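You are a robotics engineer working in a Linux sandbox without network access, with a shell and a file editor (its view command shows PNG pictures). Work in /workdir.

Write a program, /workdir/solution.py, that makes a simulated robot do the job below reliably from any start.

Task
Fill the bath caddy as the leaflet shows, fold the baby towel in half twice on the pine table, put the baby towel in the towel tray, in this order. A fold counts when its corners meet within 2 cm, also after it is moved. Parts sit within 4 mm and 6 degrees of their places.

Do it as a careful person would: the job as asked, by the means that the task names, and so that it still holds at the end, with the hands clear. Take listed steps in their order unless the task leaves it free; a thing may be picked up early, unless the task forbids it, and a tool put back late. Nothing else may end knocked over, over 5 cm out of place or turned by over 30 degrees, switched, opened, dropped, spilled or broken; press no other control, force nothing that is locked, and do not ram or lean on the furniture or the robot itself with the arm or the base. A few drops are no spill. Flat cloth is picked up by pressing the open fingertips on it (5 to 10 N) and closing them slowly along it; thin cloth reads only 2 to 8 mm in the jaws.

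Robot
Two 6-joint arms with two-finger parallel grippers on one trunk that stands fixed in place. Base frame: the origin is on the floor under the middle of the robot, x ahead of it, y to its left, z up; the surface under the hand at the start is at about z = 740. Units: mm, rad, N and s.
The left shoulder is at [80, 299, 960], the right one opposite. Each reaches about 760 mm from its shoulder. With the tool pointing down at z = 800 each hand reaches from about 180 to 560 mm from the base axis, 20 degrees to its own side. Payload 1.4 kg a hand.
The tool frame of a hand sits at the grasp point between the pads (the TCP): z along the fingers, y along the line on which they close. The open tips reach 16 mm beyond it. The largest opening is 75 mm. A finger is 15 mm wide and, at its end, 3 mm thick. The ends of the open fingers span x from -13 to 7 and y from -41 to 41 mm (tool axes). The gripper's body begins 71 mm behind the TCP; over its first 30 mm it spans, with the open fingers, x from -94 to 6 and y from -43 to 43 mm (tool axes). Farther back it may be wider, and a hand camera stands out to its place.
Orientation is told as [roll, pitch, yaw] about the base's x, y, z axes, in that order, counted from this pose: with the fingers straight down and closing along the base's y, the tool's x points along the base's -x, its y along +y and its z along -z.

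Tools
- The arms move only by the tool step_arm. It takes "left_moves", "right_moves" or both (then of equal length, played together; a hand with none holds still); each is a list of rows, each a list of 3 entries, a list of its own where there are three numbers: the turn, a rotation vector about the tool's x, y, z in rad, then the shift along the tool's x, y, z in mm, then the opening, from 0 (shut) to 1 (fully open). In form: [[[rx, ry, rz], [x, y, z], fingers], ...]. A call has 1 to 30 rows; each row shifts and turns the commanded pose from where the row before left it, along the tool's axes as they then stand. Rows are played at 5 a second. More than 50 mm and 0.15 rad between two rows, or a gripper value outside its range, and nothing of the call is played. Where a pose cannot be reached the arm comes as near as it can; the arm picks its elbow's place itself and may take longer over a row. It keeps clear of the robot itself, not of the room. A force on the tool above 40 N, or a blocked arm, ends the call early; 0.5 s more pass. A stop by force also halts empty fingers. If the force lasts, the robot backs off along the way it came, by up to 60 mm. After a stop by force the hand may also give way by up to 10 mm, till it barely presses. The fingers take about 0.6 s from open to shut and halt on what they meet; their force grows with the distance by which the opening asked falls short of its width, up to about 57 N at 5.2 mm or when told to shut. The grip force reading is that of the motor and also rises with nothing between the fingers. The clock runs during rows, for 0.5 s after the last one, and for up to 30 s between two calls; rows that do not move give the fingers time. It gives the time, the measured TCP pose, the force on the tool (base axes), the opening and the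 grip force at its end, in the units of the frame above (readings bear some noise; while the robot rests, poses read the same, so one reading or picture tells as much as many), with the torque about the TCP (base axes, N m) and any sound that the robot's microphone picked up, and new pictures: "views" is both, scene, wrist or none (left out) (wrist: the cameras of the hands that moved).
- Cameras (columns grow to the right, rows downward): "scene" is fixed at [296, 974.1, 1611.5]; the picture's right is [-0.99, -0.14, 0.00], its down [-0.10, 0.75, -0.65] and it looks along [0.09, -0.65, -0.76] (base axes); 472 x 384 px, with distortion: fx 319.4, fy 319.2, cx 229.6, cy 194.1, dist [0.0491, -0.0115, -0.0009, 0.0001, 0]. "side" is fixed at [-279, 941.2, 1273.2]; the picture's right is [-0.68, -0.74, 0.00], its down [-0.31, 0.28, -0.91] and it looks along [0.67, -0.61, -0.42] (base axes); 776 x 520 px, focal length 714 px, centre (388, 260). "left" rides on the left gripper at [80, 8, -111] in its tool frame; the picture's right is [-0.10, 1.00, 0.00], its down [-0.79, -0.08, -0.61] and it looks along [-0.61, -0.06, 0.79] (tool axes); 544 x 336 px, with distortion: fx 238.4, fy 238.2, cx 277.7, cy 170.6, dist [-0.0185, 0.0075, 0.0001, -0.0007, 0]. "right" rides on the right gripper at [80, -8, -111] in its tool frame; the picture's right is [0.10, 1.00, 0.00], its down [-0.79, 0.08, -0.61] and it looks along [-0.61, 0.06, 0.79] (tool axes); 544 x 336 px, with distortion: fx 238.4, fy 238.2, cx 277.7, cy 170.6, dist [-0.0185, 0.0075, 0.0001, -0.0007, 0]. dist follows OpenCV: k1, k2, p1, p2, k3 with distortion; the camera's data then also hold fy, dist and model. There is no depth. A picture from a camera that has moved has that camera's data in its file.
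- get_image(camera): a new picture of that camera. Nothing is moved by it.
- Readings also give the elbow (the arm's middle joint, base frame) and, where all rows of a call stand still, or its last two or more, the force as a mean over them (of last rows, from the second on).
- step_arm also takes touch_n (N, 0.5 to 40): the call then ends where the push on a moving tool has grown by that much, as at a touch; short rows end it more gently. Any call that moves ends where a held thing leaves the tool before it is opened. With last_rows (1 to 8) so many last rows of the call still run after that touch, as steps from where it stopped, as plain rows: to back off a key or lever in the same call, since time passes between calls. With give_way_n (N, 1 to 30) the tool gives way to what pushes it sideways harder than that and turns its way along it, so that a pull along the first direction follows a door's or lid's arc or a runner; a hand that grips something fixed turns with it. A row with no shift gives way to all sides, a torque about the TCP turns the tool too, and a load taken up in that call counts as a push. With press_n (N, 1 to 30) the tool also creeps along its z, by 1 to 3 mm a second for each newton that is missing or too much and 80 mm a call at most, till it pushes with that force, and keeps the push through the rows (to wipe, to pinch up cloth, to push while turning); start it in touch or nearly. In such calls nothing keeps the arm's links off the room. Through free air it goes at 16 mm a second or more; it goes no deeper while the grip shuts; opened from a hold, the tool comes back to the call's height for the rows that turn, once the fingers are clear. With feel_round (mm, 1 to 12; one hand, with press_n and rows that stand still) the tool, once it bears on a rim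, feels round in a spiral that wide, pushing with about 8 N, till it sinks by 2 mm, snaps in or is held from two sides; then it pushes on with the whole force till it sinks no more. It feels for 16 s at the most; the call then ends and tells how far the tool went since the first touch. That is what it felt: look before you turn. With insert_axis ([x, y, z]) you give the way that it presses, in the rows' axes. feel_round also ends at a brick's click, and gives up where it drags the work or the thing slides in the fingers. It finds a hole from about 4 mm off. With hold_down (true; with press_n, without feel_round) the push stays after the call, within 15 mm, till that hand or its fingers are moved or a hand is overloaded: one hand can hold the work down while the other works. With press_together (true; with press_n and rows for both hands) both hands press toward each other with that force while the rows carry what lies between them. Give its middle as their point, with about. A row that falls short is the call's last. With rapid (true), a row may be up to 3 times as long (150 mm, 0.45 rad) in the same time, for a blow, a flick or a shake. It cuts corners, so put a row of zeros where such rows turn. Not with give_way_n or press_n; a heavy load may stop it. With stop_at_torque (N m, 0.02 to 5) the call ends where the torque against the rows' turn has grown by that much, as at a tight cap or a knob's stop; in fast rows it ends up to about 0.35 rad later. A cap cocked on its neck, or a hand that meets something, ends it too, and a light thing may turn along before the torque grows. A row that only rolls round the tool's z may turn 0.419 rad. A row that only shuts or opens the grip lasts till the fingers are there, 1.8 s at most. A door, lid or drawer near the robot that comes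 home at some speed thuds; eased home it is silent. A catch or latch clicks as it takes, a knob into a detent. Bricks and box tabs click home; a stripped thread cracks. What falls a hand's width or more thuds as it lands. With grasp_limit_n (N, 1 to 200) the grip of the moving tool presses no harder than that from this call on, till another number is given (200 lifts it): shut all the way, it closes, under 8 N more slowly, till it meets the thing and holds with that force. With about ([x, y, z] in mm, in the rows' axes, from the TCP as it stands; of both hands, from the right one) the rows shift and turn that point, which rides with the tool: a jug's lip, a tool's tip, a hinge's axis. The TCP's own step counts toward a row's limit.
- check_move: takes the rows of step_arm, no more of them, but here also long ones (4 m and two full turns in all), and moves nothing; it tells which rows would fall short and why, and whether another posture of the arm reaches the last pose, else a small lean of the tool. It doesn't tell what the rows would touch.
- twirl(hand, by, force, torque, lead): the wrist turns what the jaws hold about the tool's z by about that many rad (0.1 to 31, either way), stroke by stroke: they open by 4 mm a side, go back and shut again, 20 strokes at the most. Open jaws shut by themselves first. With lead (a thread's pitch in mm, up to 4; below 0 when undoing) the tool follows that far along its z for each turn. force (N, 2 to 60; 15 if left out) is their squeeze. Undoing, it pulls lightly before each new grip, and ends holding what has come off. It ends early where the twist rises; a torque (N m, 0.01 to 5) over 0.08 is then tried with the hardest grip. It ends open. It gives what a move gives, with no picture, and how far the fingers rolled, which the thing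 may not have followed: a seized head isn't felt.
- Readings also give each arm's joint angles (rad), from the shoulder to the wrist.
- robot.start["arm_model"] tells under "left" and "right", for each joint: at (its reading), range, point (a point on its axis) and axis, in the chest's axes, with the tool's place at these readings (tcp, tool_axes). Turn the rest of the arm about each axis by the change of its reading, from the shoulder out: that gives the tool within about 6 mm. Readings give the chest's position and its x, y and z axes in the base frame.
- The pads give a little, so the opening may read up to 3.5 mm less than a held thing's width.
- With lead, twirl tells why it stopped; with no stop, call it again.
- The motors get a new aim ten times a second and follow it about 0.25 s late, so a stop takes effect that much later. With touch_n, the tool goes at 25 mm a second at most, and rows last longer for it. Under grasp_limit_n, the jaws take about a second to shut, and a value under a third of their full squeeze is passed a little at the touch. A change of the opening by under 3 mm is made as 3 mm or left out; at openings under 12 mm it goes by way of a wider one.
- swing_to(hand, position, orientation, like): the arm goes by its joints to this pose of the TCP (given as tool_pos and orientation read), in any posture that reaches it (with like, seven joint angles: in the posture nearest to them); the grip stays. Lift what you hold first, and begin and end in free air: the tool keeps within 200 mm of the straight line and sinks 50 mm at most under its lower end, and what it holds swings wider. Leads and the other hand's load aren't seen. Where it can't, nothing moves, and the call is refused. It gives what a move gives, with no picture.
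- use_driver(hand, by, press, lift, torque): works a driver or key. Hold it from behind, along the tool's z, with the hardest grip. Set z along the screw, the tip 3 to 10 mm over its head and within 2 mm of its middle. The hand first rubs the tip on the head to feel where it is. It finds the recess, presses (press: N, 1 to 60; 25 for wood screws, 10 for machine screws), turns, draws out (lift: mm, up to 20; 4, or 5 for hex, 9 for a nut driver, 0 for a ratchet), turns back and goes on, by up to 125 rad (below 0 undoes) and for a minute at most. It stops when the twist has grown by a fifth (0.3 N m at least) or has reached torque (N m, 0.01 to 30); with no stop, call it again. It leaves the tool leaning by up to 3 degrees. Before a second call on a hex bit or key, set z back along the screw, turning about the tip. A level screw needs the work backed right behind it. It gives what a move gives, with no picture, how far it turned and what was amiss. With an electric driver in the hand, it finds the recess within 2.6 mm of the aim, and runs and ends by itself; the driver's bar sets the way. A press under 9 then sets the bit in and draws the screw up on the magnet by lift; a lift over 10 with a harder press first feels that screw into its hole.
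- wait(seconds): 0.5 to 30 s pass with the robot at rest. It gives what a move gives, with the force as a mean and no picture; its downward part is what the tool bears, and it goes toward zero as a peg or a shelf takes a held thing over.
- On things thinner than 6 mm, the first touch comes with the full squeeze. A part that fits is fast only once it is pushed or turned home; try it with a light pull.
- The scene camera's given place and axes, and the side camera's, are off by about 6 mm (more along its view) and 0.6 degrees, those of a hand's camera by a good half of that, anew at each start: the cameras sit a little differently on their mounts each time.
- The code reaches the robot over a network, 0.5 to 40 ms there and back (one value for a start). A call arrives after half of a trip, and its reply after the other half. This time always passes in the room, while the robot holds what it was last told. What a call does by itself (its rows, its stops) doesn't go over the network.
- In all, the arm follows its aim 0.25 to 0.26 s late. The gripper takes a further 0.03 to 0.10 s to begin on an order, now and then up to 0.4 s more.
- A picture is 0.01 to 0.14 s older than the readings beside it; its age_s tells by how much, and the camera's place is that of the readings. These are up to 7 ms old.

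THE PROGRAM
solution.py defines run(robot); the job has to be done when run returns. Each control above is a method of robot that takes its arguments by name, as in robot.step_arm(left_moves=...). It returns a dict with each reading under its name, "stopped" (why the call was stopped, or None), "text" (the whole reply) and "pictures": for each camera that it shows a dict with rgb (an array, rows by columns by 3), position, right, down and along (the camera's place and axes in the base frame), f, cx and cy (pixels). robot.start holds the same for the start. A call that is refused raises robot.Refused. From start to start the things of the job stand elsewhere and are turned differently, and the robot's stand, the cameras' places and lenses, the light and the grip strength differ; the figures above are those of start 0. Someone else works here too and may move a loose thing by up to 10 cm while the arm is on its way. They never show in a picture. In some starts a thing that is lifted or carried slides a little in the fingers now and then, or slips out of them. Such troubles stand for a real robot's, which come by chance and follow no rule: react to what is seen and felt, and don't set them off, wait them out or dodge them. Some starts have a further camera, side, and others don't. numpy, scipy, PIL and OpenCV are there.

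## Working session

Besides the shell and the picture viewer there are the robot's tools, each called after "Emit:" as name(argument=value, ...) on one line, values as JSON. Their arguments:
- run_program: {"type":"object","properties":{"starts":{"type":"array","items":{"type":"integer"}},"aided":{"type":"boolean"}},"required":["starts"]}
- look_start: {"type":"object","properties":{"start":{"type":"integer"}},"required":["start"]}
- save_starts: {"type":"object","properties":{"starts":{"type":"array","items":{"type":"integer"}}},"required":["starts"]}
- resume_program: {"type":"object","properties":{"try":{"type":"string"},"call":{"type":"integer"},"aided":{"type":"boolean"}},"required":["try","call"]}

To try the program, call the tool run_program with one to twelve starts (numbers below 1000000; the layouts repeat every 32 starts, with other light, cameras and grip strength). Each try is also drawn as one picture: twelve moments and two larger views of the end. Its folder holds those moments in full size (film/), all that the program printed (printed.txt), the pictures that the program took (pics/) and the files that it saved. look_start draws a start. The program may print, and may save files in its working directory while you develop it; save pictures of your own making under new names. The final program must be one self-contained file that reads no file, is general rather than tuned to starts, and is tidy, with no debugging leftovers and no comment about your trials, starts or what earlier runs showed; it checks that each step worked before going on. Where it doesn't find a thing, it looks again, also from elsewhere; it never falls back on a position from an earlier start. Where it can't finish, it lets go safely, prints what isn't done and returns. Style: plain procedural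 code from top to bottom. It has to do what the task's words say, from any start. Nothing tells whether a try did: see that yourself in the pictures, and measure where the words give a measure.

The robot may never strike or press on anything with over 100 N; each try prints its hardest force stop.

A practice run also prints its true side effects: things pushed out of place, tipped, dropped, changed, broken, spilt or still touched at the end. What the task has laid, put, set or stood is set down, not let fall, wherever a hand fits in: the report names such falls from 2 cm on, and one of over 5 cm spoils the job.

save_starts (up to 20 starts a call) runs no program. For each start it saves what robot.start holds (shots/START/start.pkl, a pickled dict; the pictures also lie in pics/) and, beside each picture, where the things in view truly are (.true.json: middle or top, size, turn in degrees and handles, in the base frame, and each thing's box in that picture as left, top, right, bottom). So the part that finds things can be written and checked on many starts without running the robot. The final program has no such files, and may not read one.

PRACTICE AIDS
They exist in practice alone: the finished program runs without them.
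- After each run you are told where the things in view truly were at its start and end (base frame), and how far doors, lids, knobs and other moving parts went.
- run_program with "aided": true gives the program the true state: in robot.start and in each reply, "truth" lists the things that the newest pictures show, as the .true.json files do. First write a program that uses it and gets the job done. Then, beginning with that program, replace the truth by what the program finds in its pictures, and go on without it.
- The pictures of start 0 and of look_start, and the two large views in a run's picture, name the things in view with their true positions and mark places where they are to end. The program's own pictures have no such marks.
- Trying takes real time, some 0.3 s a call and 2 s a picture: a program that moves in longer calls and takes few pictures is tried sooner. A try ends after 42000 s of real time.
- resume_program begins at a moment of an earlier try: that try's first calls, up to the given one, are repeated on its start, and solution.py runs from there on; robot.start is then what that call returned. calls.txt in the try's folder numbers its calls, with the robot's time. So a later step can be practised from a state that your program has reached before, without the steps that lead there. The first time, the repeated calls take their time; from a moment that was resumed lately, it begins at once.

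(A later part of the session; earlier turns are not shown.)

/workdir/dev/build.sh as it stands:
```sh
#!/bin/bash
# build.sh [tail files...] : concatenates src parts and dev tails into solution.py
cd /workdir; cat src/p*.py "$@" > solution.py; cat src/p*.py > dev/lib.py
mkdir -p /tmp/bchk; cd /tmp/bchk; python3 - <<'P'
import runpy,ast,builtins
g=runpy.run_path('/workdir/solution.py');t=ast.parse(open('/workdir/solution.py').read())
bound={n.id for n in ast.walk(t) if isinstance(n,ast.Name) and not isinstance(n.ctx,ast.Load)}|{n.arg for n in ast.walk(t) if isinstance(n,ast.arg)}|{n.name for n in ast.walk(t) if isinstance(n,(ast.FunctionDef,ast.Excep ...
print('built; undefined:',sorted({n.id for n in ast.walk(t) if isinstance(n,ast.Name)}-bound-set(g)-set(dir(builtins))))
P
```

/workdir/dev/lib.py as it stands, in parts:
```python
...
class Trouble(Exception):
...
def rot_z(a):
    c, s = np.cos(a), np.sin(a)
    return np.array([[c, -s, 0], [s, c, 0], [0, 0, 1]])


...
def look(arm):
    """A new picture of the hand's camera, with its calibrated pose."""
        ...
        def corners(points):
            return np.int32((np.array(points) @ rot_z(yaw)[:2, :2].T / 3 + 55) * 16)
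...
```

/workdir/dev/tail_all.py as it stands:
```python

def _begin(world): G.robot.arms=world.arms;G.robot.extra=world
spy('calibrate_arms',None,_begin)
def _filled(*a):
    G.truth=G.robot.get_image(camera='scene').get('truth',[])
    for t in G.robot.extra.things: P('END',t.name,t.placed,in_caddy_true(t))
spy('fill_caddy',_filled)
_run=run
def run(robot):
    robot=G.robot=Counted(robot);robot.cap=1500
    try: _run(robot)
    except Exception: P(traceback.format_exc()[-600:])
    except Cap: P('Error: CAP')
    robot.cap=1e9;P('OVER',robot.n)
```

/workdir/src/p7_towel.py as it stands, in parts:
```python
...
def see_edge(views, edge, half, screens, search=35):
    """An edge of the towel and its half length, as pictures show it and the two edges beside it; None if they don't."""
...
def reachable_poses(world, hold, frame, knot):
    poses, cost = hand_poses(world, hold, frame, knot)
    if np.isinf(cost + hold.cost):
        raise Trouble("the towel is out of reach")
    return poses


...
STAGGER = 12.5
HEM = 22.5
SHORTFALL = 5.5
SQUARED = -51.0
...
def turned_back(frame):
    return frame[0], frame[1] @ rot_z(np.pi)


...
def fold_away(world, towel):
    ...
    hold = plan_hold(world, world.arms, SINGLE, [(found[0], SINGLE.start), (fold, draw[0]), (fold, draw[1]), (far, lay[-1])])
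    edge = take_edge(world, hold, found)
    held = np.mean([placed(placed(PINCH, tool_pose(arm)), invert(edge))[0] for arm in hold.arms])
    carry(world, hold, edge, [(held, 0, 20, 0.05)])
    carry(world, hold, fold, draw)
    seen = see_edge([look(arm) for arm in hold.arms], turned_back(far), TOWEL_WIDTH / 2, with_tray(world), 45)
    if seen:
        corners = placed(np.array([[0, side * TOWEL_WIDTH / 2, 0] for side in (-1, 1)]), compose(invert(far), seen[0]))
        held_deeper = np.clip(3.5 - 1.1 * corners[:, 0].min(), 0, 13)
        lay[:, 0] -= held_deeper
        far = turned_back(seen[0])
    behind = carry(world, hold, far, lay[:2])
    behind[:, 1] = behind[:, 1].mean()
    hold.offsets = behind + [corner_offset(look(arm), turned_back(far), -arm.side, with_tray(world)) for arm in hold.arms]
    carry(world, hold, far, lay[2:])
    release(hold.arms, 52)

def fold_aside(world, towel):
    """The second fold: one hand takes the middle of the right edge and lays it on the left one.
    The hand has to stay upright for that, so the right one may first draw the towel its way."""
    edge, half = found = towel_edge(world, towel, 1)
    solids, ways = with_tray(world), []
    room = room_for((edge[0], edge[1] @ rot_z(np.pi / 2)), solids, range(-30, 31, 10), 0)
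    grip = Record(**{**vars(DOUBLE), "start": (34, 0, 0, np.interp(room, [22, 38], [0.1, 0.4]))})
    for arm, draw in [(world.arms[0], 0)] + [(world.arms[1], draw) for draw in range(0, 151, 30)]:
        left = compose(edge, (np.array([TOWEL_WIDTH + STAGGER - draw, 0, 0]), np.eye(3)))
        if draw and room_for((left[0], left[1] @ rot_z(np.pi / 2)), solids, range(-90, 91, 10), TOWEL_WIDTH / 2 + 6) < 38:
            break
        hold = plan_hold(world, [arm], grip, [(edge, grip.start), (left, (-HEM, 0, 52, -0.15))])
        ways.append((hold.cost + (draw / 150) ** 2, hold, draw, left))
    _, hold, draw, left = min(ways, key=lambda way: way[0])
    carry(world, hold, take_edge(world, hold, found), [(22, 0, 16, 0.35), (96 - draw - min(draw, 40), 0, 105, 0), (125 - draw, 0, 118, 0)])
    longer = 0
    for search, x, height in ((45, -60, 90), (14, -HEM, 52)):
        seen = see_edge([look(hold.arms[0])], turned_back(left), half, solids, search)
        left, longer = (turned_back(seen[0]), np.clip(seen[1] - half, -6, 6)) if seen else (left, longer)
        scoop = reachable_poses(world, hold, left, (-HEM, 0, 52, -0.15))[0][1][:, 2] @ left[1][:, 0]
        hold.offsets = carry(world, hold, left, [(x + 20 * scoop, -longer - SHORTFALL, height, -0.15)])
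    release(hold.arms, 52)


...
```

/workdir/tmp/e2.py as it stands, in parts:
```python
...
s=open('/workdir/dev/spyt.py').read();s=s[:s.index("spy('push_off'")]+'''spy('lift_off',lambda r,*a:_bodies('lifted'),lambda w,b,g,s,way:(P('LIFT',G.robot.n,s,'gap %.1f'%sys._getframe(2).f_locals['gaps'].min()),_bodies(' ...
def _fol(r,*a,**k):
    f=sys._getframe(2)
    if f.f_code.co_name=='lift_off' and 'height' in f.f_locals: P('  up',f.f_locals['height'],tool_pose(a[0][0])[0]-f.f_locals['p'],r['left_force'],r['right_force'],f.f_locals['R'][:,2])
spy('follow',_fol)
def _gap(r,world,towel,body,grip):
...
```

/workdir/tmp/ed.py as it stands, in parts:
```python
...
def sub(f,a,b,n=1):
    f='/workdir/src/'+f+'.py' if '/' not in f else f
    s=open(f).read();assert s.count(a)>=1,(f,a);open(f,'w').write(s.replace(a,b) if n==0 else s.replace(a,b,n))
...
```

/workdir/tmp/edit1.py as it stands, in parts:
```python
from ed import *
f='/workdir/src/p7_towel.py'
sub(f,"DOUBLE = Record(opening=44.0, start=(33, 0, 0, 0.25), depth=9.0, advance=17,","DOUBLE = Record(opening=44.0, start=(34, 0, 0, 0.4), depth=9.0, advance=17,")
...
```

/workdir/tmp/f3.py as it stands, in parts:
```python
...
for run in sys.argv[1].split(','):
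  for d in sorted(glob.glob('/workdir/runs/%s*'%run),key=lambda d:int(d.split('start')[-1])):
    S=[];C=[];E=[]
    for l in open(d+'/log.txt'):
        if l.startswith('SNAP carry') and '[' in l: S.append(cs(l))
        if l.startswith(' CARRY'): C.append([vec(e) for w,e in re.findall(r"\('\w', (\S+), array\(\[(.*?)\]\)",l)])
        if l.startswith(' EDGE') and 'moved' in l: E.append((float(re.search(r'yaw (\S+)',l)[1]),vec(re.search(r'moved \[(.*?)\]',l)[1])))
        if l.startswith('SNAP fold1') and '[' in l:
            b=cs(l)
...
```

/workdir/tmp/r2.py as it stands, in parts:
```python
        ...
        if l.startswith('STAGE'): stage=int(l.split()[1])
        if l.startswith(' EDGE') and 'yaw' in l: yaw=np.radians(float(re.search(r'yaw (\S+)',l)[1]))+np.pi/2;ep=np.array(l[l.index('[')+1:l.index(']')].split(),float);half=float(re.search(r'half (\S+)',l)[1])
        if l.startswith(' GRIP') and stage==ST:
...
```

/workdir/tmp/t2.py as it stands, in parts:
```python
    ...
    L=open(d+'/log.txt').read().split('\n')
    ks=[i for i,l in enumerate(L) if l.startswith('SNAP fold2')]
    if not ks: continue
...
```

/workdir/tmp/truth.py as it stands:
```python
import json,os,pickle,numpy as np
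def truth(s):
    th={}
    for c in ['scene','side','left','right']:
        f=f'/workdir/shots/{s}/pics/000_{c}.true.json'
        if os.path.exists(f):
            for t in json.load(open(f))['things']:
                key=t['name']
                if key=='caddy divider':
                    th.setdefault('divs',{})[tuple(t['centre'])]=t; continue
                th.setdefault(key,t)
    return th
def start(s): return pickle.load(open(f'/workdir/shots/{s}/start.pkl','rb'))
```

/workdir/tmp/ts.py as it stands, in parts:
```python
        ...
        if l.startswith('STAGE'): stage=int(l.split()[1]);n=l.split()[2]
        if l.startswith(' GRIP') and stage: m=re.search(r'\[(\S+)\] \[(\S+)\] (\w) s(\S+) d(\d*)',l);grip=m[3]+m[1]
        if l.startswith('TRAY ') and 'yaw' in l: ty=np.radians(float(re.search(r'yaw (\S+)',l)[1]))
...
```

View /workdir/tmp/a.png

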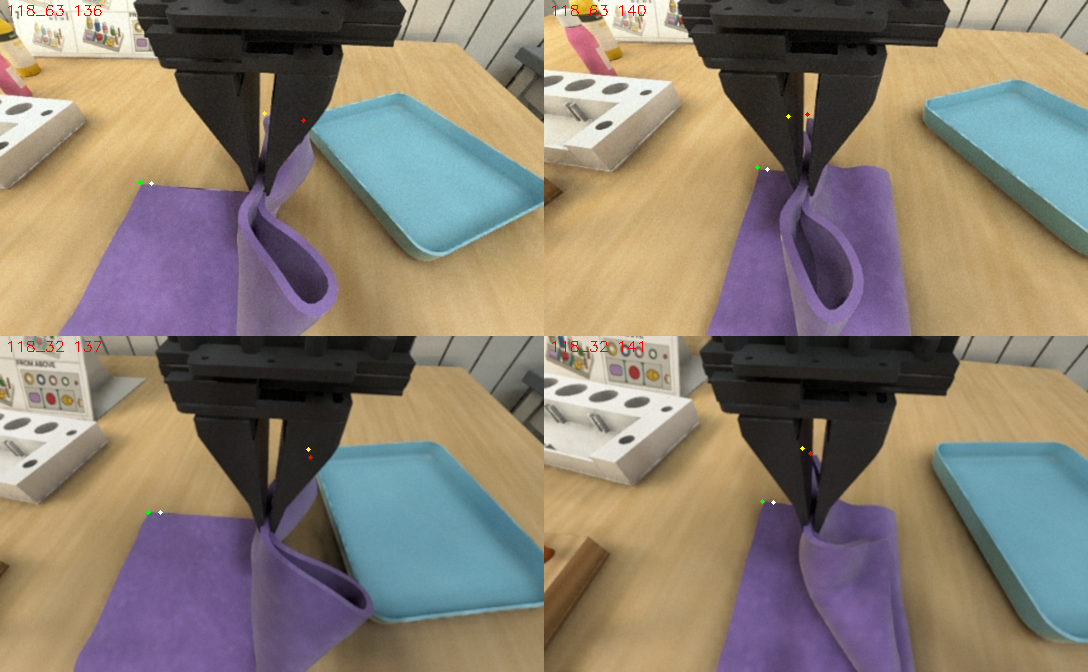

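```bash
cd /workdir/tmp && cat > g2.py <<'E'
# fold 2: regress the outcome on the observed corrections
from data import *
import re
def cs(l): return np.array(l[l.index('[')+1:l.index(']')].split(),float).reshape(4,3)
def vec(s): return np.array(s.replace(',',' ').split(),float)
A=[]
for run in sys.argv[1].split(','):
  X=[]
  for d in sorted(glob.glob('/workdir/runs/%s*'%run),key=lambda d:int(d.split('start')[-1])):
    E=[];C=[]
    for l in open(d+'/log.txt'):
        if l.startswith(' EDGE'): E.append(np.r_[vec(re.search(r'moved \[(.*?)\]',l)[1]),float(re.search(r'yaw (\S+)',l)[1]),float(re.search(r'half (\S+)',l)[1])] if 'moved' in l else None)
        if l.startswith(' GRIP'): g=l
        if l.startswith(' CARRY'): C.append(vec(re.search(r"array\(\[(.*?)\]",l)[1]))
        if l.startswith('SNAP fold1') and '[' in l: a=cs(l)
        if l.startswith('SNAP fold2') and '[' in l:
            b=cs(l);e=a[3]-a[2];R=rot_z(np.arctan2(e[1],e[0])-np.pi/2);r=(b-b[3])@R
            if any(x is None for x in E[-4:]) or np.abs(r).max()>45: break
            w=float(re.search(r'\[(\S+)\]',g)[1]);f=(a[1]-a[2])@R
            X.append([r[2,0],r[1,0]-r[0,0],r[2,1],r[1,1]-r[0,1],E[-3][1],E[-2][1],E[-1][1],E[-2][2]-E[-3][2],E[-1][2]-E[-2][2],E[-3][0],E[-2][0],E[-1][0],w,E[-4][3],*C[-1],f[0],f[1],' l ' in g]);break
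  X=np.array(X,float);print(run,len(X),X.mean(0)[:7],X.std(0)[:7]);X[:,:4]-=X[:,:4].mean(0);A.append(X)
X=np.vstack(A);names='L4x L32x L4y L32y y0 y1 y2 yaw1 yaw2 x0 x1 x2 w half mx my mz Rx Ry left'.split()
for t in range(4):
    cols=[]
    for _ in range(4):
        def fit(c):
            B=np.c_[X[:,c],np.ones(len(X))];H=B@np.linalg.pinv(B);return np.sqrt(np.mean(((X[:,t]-H@X[:,t])/(1-np.diag(H)))**2)),np.linalg.pinv(B)@X[:,t]
        cols.append(min((c for c in range(4,X.shape[1]) if c not in cols),key=lambda c:fit(cols+[c])[0]));s,k=fit(cols)
        print(names[t],'%.1f -> %.1f'%(X[:,t].std(),s),[names[c] for c in cols],k[:-1])
E
python3 g2.py 107,116,118
```

```text
107 3 [-12.     1.04  -1.33  -0.08   0.87  -5.9    4.1 ] [7.49 2.15 6.12 1.39 1.58 8.77 3.47]
116 4 [ -7.87   6.59  -5.29 -10.57   1.18   1.23   1.6 ] [ 7.49  6.84  6.16 10.2   2.5   4.36  3.35]
118 3 [-2.64  7.12 -0.17 -1.9  -2.77 -3.1   4.23] [7.88 6.17 1.71 4.21 2.15 3.02 6.52]
L4x 7.6 -> 6.9 ['y2'] [1.01]
L4x 7.6 -> 6.6 ['y2', 'y1'] [1.23 0.5 ]
L4x 7.6 -> 6.1 ['y2', 'y1', 'x1'] [1.35 0.43 0.45]
L4x 7.6 -> 7.0 ['y2', 'y1', 'x1', 'yaw1'] [ 1.24  0.35  0.46 -0.58]
L32x 5.6 -> 4.0 ['y2'] [0.97]
L32x 5.6 -> 3.9 ['y2', 'y1'] [1.05 0.16]
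L32x 5.6 -> 4.2 ['y2', 'y1', 'left'] [1.1  0.13 1.55]
L32x 5.6 -> 4.6 ['y2', 'y1', 'left', 'yaw1'] [1.13 0.17 1.07 0.23]
L4y 5.2 -> 5.9 ['mz'] [0.83]
L4y 5.2 -> 5.9 ['mz', 'my'] [ 2.78 -2.91]
L4y 5.2 -> 6.4 ['mz', 'my', 'yaw1'] [ 2.45 -2.84  0.7 ]
L4y 5.2 -> 7.5 ['mz', 'my', 'yaw1', 'w'] [ 3.38 -4.69  1.18 -3.79]
L32y 6.9 -> 7.0 ['w'] [-4.93]
L32y 6.9 -> 7.1 ['w', 'mz'] [-4.85  1.08]
L32y 6.9 -> 7.2 ['w', 'mz', 'my'] [-8.7   4.37 -5.07]
L32y 6.9 -> 7.2 ['w', 'mz', 'my', 'yaw1'] [-10.66   4.41  -5.93   1.17]
```

```bash
cd /workdir && for d in runs/118_* runs/116_*; do awk '/STAGE 1/{n++} /STAGE 2/{n=0} n>=1' $d/log.txt | grep EDGE | tail -2 | sed -E 's/.*(None|half [0-9.]+ moved [^t]*).*/\1/' | tr '\n' '|'; echo " ${d##*/}"; done
```

```text
half 84.5 moved [-4.5  0.7] |half 84.5 moved [2.2 0.5] | 118_start32
half 84.1 moved [3.8 6.4] |None| 118_start39
half 84.6 moved [-2.9 -3.1] |None| 118_start41
half 84.2 moved [11.4 -3.3] |half 84.3 moved [ 1.9 -1.2] | 118_start42
half 84.2 moved [-0.6  2.7] |None| 118_start45
half 84.6 moved [-4.8  6.9] |None| 118_start46
half 85.9 moved [-4.5  4.7] |None| 118_start48
half 83.8 moved [1.5 6.9] |None| 118_start50
half 84.3 moved [-2.4 -6.1] |None| 118_start55
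half 84.7 moved [1.4 1.3] |None| 118_start57
half 84.7 moved [-1.9  2.2] |None| 118_start59
half 84.4 moved [ 2.8 -6.7] |half 84.8 moved [ 0.9 13.4] | 118_start63
half 85.2 moved [-0.7  4.3] |None| 116_start64
half 82.9 moved [-1.8  0.1] |half 82.9 moved [ 2.6 -1.2] | 116_start66
half 83.6 moved [-1.6  1.1] |None| 116_start67
half 85.1 moved [-4.1  2.1] |None| 116_start73
half 84.5 moved [6.2 2.2] |None| 116_start74
half 83.6 moved [10.8  0.7] |half 83.6 moved [ 0.8 -0.2] | 116_start76
half 85.0 moved [-3.2  6.1] |None| 116_start80
half 83.4 moved [ 0.5 -2.1] |None| 116_start81
half 83.8 moved [3.5 8.1] |half 83.7 moved [0.5 0.5] | 116_start82
half 83.9 moved [-1.7  3.1] |None| 116_start86
half 83.9 moved [-4.1 -4. ] |half 84.1 moved [0.4 7.3] | 116_start89
half 84.5 moved [1.9 6.4] |None| 116_start95
```

```bash
cd /workdir/tmp && sed -i 's/            if any(x is None/            if E[-1] is None: E[-1]=np.r_[0,0,E[-2][2:]]\n            if any(x is None/' g2.py && python3 g2.py 107,116,118
```

```text
107 8 [-15.29  -3.08   0.82   0.62   1.56  -2.18   1.54] [6.57 3.98 5.24 2.39 1.69 6.61 2.91]
116 12 [-7.05  5.13 -3.79 -5.78 -0.55  2.34  0.53] [4.77 6.2  5.51 7.51 2.71 3.38 2.07]
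118 12 [-6.28  4.21 -1.57 -1.41 -0.87  1.05  1.06] [5.28 4.67 2.83 4.15 2.12 4.67 3.74]
L4x 5.5 -> 4.7 ['y2'] [1.05]
L4x 5.5 -> 4.3 ['y2', 'x1'] [1.08 0.5 ]
L4x 5.5 -> 3.9 ['y2', 'x1', 'yaw1'] [ 1.11  0.61 -1.04]
L4x 5.5 -> 3.9 ['y2', 'x1', 'yaw1', 'y1'] [ 1.2   0.58 -0.86  0.15]
L32x 5.2 -> 4.2 ['y2'] [1.08]
L32x 5.2 -> 4.1 ['y2', 'x0'] [ 0.96 -0.41]
L32x 5.2 -> 4.0 ['y2', 'x0', 'left'] [ 0.91 -0.98  5.22]
L32x 5.2 -> 4.0 ['y2', 'x0', 'left', 'Rx'] [ 0.89 -0.89  5.19  0.15]
L4y 4.6 -> 4.6 ['yaw1'] [0.71]
L4y 4.6 -> 4.5 ['yaw1', 'w'] [ 0.92 -1.9 ]
L4y 4.6 -> 4.5 ['yaw1', 'w', 'left'] [ 1.08 -1.73 -1.66]
L4y 4.6 -> 4.4 ['yaw1', 'w', 'left', 'y0'] [ 1.33 -1.8  -4.32 -0.67]
L32y 5.4 -> 5.2 ['Ry'] [-0.65]
L32y 5.4 -> 5.0 ['Ry', 'x1'] [-0.7  -0.43]
L32y 5.4 -> 4.9 ['Ry', 'x1', 'left'] [-0.87 -0.85  6.08]
L32y 5.4 -> 4.9 ['Ry', 'x1', 'left', 'my'] [-0.86 -0.76  5.03  0.46]
```

```bash
cd /workdir/tmp && python3 - <<'E'
from ed import *
f='/workdir/src/p7_towel.py'
sub(f,'''    longer = 0
    for search, x, height in ((45, -60, 90), (14, -HEM, 52)):
        seen = see_edge([look(hold.arms[0])], turned_back(left), half, solids, search)
        left, longer = (turned_back(seen[0]), np.clip(seen[1] - half, -6, 6)) if seen else (left, longer)
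        scoop = reachable_poses(world, hold, left, (-HEM, 0, 52, -0.15))[0][1][:, 2] @ left[1][:, 0]
''','''    seen = see_edge([look(hold.arms[0])], turned_back(left), half, solids, 45)
    left, longer = (turned_back(seen[0]), np.clip(seen[1] - half, -6, 6)) if seen else (left, 0)
    scoop = reachable_poses(world, hold, left, (-HEM, 0, 52, -0.15))[0][1][:, 2] @ left[1][:, 0]
    for x, height in ((-60, 90), (-HEM, 52)):
''')
sub(f,'3.5 - 1.1 * corners[:, 0].min(), 0, 13','6 - 1.3 * corners[:, 0].min(), 0, 18')
sub(f,'HEM = 22.5','HEM = 21.5')
sub(f,'SHORTFALL = 5.5','SHORTFALL = 4.5')
E
cd ..; cp -r src src_118; cat dev/unsnag.py dev/tail_wedge.py
```

```text
# ---------------------------------------------------------- freeing the towel
# Whatever stands on the towel's hem would be dragged along with it.

PIN = Record(opening=10.0, start=(6, 0, 0, 0), upright=50, splay=0.65, apart=0, taut=0)
CADDY_GRIP = ((116, -20, 32), 14, 36, ACROSS_X, 0)
BLOCK_GRIP = ((0, 31, 19), 12, 44, ACROSS_X, 0)


def lift_off(world, body, grip, spot, way):
    """Pin the towel at a spot with the right hand. Lift a body with the left one, and set it down a little way off."""
    (left, right), frame = world.arms, (spot, rot_z(heading(world.arms[1], spot) - np.pi / 2))
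    pin = reachable_poses(world, plan_hold(world, [right], PIN, [(frame, PIN.start)]), frame, PIN.start)[0]
    grasps = grasps_of(Record(solids=body[1], grips=[grip], points=np.zeros((1, 3)), spurned=[]))
    costs = grasp_costs(left, beside(world, right, pin, 0), body[0], grasps, GRIP_GAP, 90)
    if np.isinf(costs.min()):
        raise Trouble("no way to grip what stands on the hem was found")
    p, R = compose(body[0], grasps[costs.argmin()].tool)
    stand_back(world, [left])
    left.grip = (grip[2] + 2 * GRIP_GAP) / 75
    follow((left, travel(left, world, (p - APPROACH * R[:, 2], R))), rest=2)
    move(left, p, R, -14 * R[:, 2], step=15)
    set_fingers(left, 0, grasp_limit_n=200)
    hover_over([right], world, [(pin[0] - 70 * unit(way), pin[1])], PIN.opening)
    press_on([right], [pin], 3, -20 * unit(way))
    push_with(right, -22 * UP)
    for height in range(55, 116, 12):
        if tool_pose(left)[0][2] < p[2] + 0.62 * (height - 12):
            follow((left, line(left, tool_pose(left), lifted(left, (p + way, R), height), 6)), learn=0, rest=6)
    follow((left, line(left, tool_pose(left), (p + way, R), 6)), learn=0, rest=3)
    set_fingers(left, grip[2] + 2 * GRIP_GAP, rows=2)
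    push_with(right, 22 * UP)
    back_out(right, 110)
    back_out(left)
    stand_back(world, [left])


def free_hem(world, towel, body, grip):
    """If a body stands on the flat towel's left hem, set it beside it. Gives the way that it was moved, or None."""
    edge, half = towel_edge(world, towel, 3)
    ys = np.arange(10 - half, half - 10, 3)
    gaps = np.array([room_for(edge, gather([body]), [0], y) for y in ys])
    if gaps.min() > 3:
        return None
    way = -20 * edge[1][:, 0]
    lift_off(world, body, grip, placed(np.array([24 - gaps.min(), ys[gaps.argmin()], 0]), edge), way)
    return way, np.eye(3)


def free_from_caddy(world):
    """Take the caddy off the hem while it is still empty."""
    survey(world.arms[0], world)
    see_tray(world.arms[1], world)
    for attempt in range(2):
        towel = see_towel(world)
        moved = towel.folds == 0 and free_hem(world, towel, (world.caddy, CADDY_SOLIDS), CADDY_GRIP)
        if not moved:
            return
        move_caddy(world, compose(moved, world.caddy))
        survey(world.arms[0], world)


def free_from_block(world, towel):
    """Take the brush's block off the hem. Tells whether that was needed."""
    moved = world.lifts < 2 and free_hem(world, towel, world.stands["hairbrush"], BLOCK_GRIP)
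    if moved:
        world.lifts += 1
        for name in {"hairbrush", "thermometer"} & set(world.stands):
            world.stands[name] = compose(moved, world.stands[name][0]), world.stands[name][1]
    return bool(moved)



def run(robot):
    robot,L,Rt=auto(robot,[('079_start%d'%s,73) for s in (1,4,5)]);world=robot.extra;S=[]
    def tell(tag,pose):
        r=robot.last;tau=jac(L).T@np.r_[np.array(r['left_force'])/1000,r['left_ft_torque']];S.append((L.q-L.command,tau))
        P(tag,L.width,-miss(L,*pose,PINCH),rot_vector(tool_pose(L)[1]@pose[1].T)*100,r['left_force'])
    try:
        towel=see_towel(world)
        edge,half=towel_edge(world,towel,3)
        ys=np.arange(12-half,half-12,4)
        crowd=[(world.caddy,CADDY_SOLIDS),*world.stands.values()]
        gaps,pose=min(((np.array([room_for(edge,gather([body]),[0],y) for y in ys]),body[0]) for body in crowd),key=lambda item:item[0].min())
        y=np.average(ys,weights=np.exp(-gaps/2.5))
        wall=turned_back(compose(edge,(np.array([-np.interp(y,ys,gaps),y,0]),np.eye(3))));n=wall[1][:,0]
        W=Record(**{**vars(WEDGE),'start':(-5,0,0,.3)})
        hold=plan_hold(world,[L],W,[(wall,W.start)]);poses=reachable_poses(world,hold,wall,hold.start)
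        stand_back(world,[L]);hover_over([L],world,[(p-30*n,R) for p,R in poses],14)
        p,R=press_on([L],poses,3,-12*n)[0];tell('on',poses[0])
        K=np.array([80,80,80,10,10,10.]);base=L.command.copy()
        for N in (8,16,22):
            ff=jac(L)[:3].T@(-N*UP)/1000/K
            play([(L,[base+ff]*3,[L.grip]*3)]);tell(N,poses[0])
        way=R[:,1]*np.sign(R[2,1]);lead=L.command-motors_for(L,p,R)
        for o in (22,30,38,46,54):
            play([(L,[motors_for(L,p+way*(o-14)/2,R)+lead]*3,[o/75]*3)]);tell(o,(poses[0][0]+way*(o-14)/2,R));P(robot.last['left_finger_force']);_bodies('open')
        look(L)
        back_out(L,90);_bodies('end')
        view_table(L,world,(wall[0]-[80,30,0])[:2])
    except Exception: P(traceback.format_exc()[-600:])
    d,t=np.array(S).transpose(1,0,2);P('K',(d*t).sum(0)/(d*d).sum(0))
```

```bash
cd /workdir && sed -i 's/cap=1500/cap=1800/' dev/tail_all.py && dev/build.sh dev/common.py dev/spy.py dev/spyt.py dev/tail_all.py; df -h . | tail -1
```

```text
built; undefined: ['RESUME']
/dev/vda        252G  8.5G   73G  11% /
```

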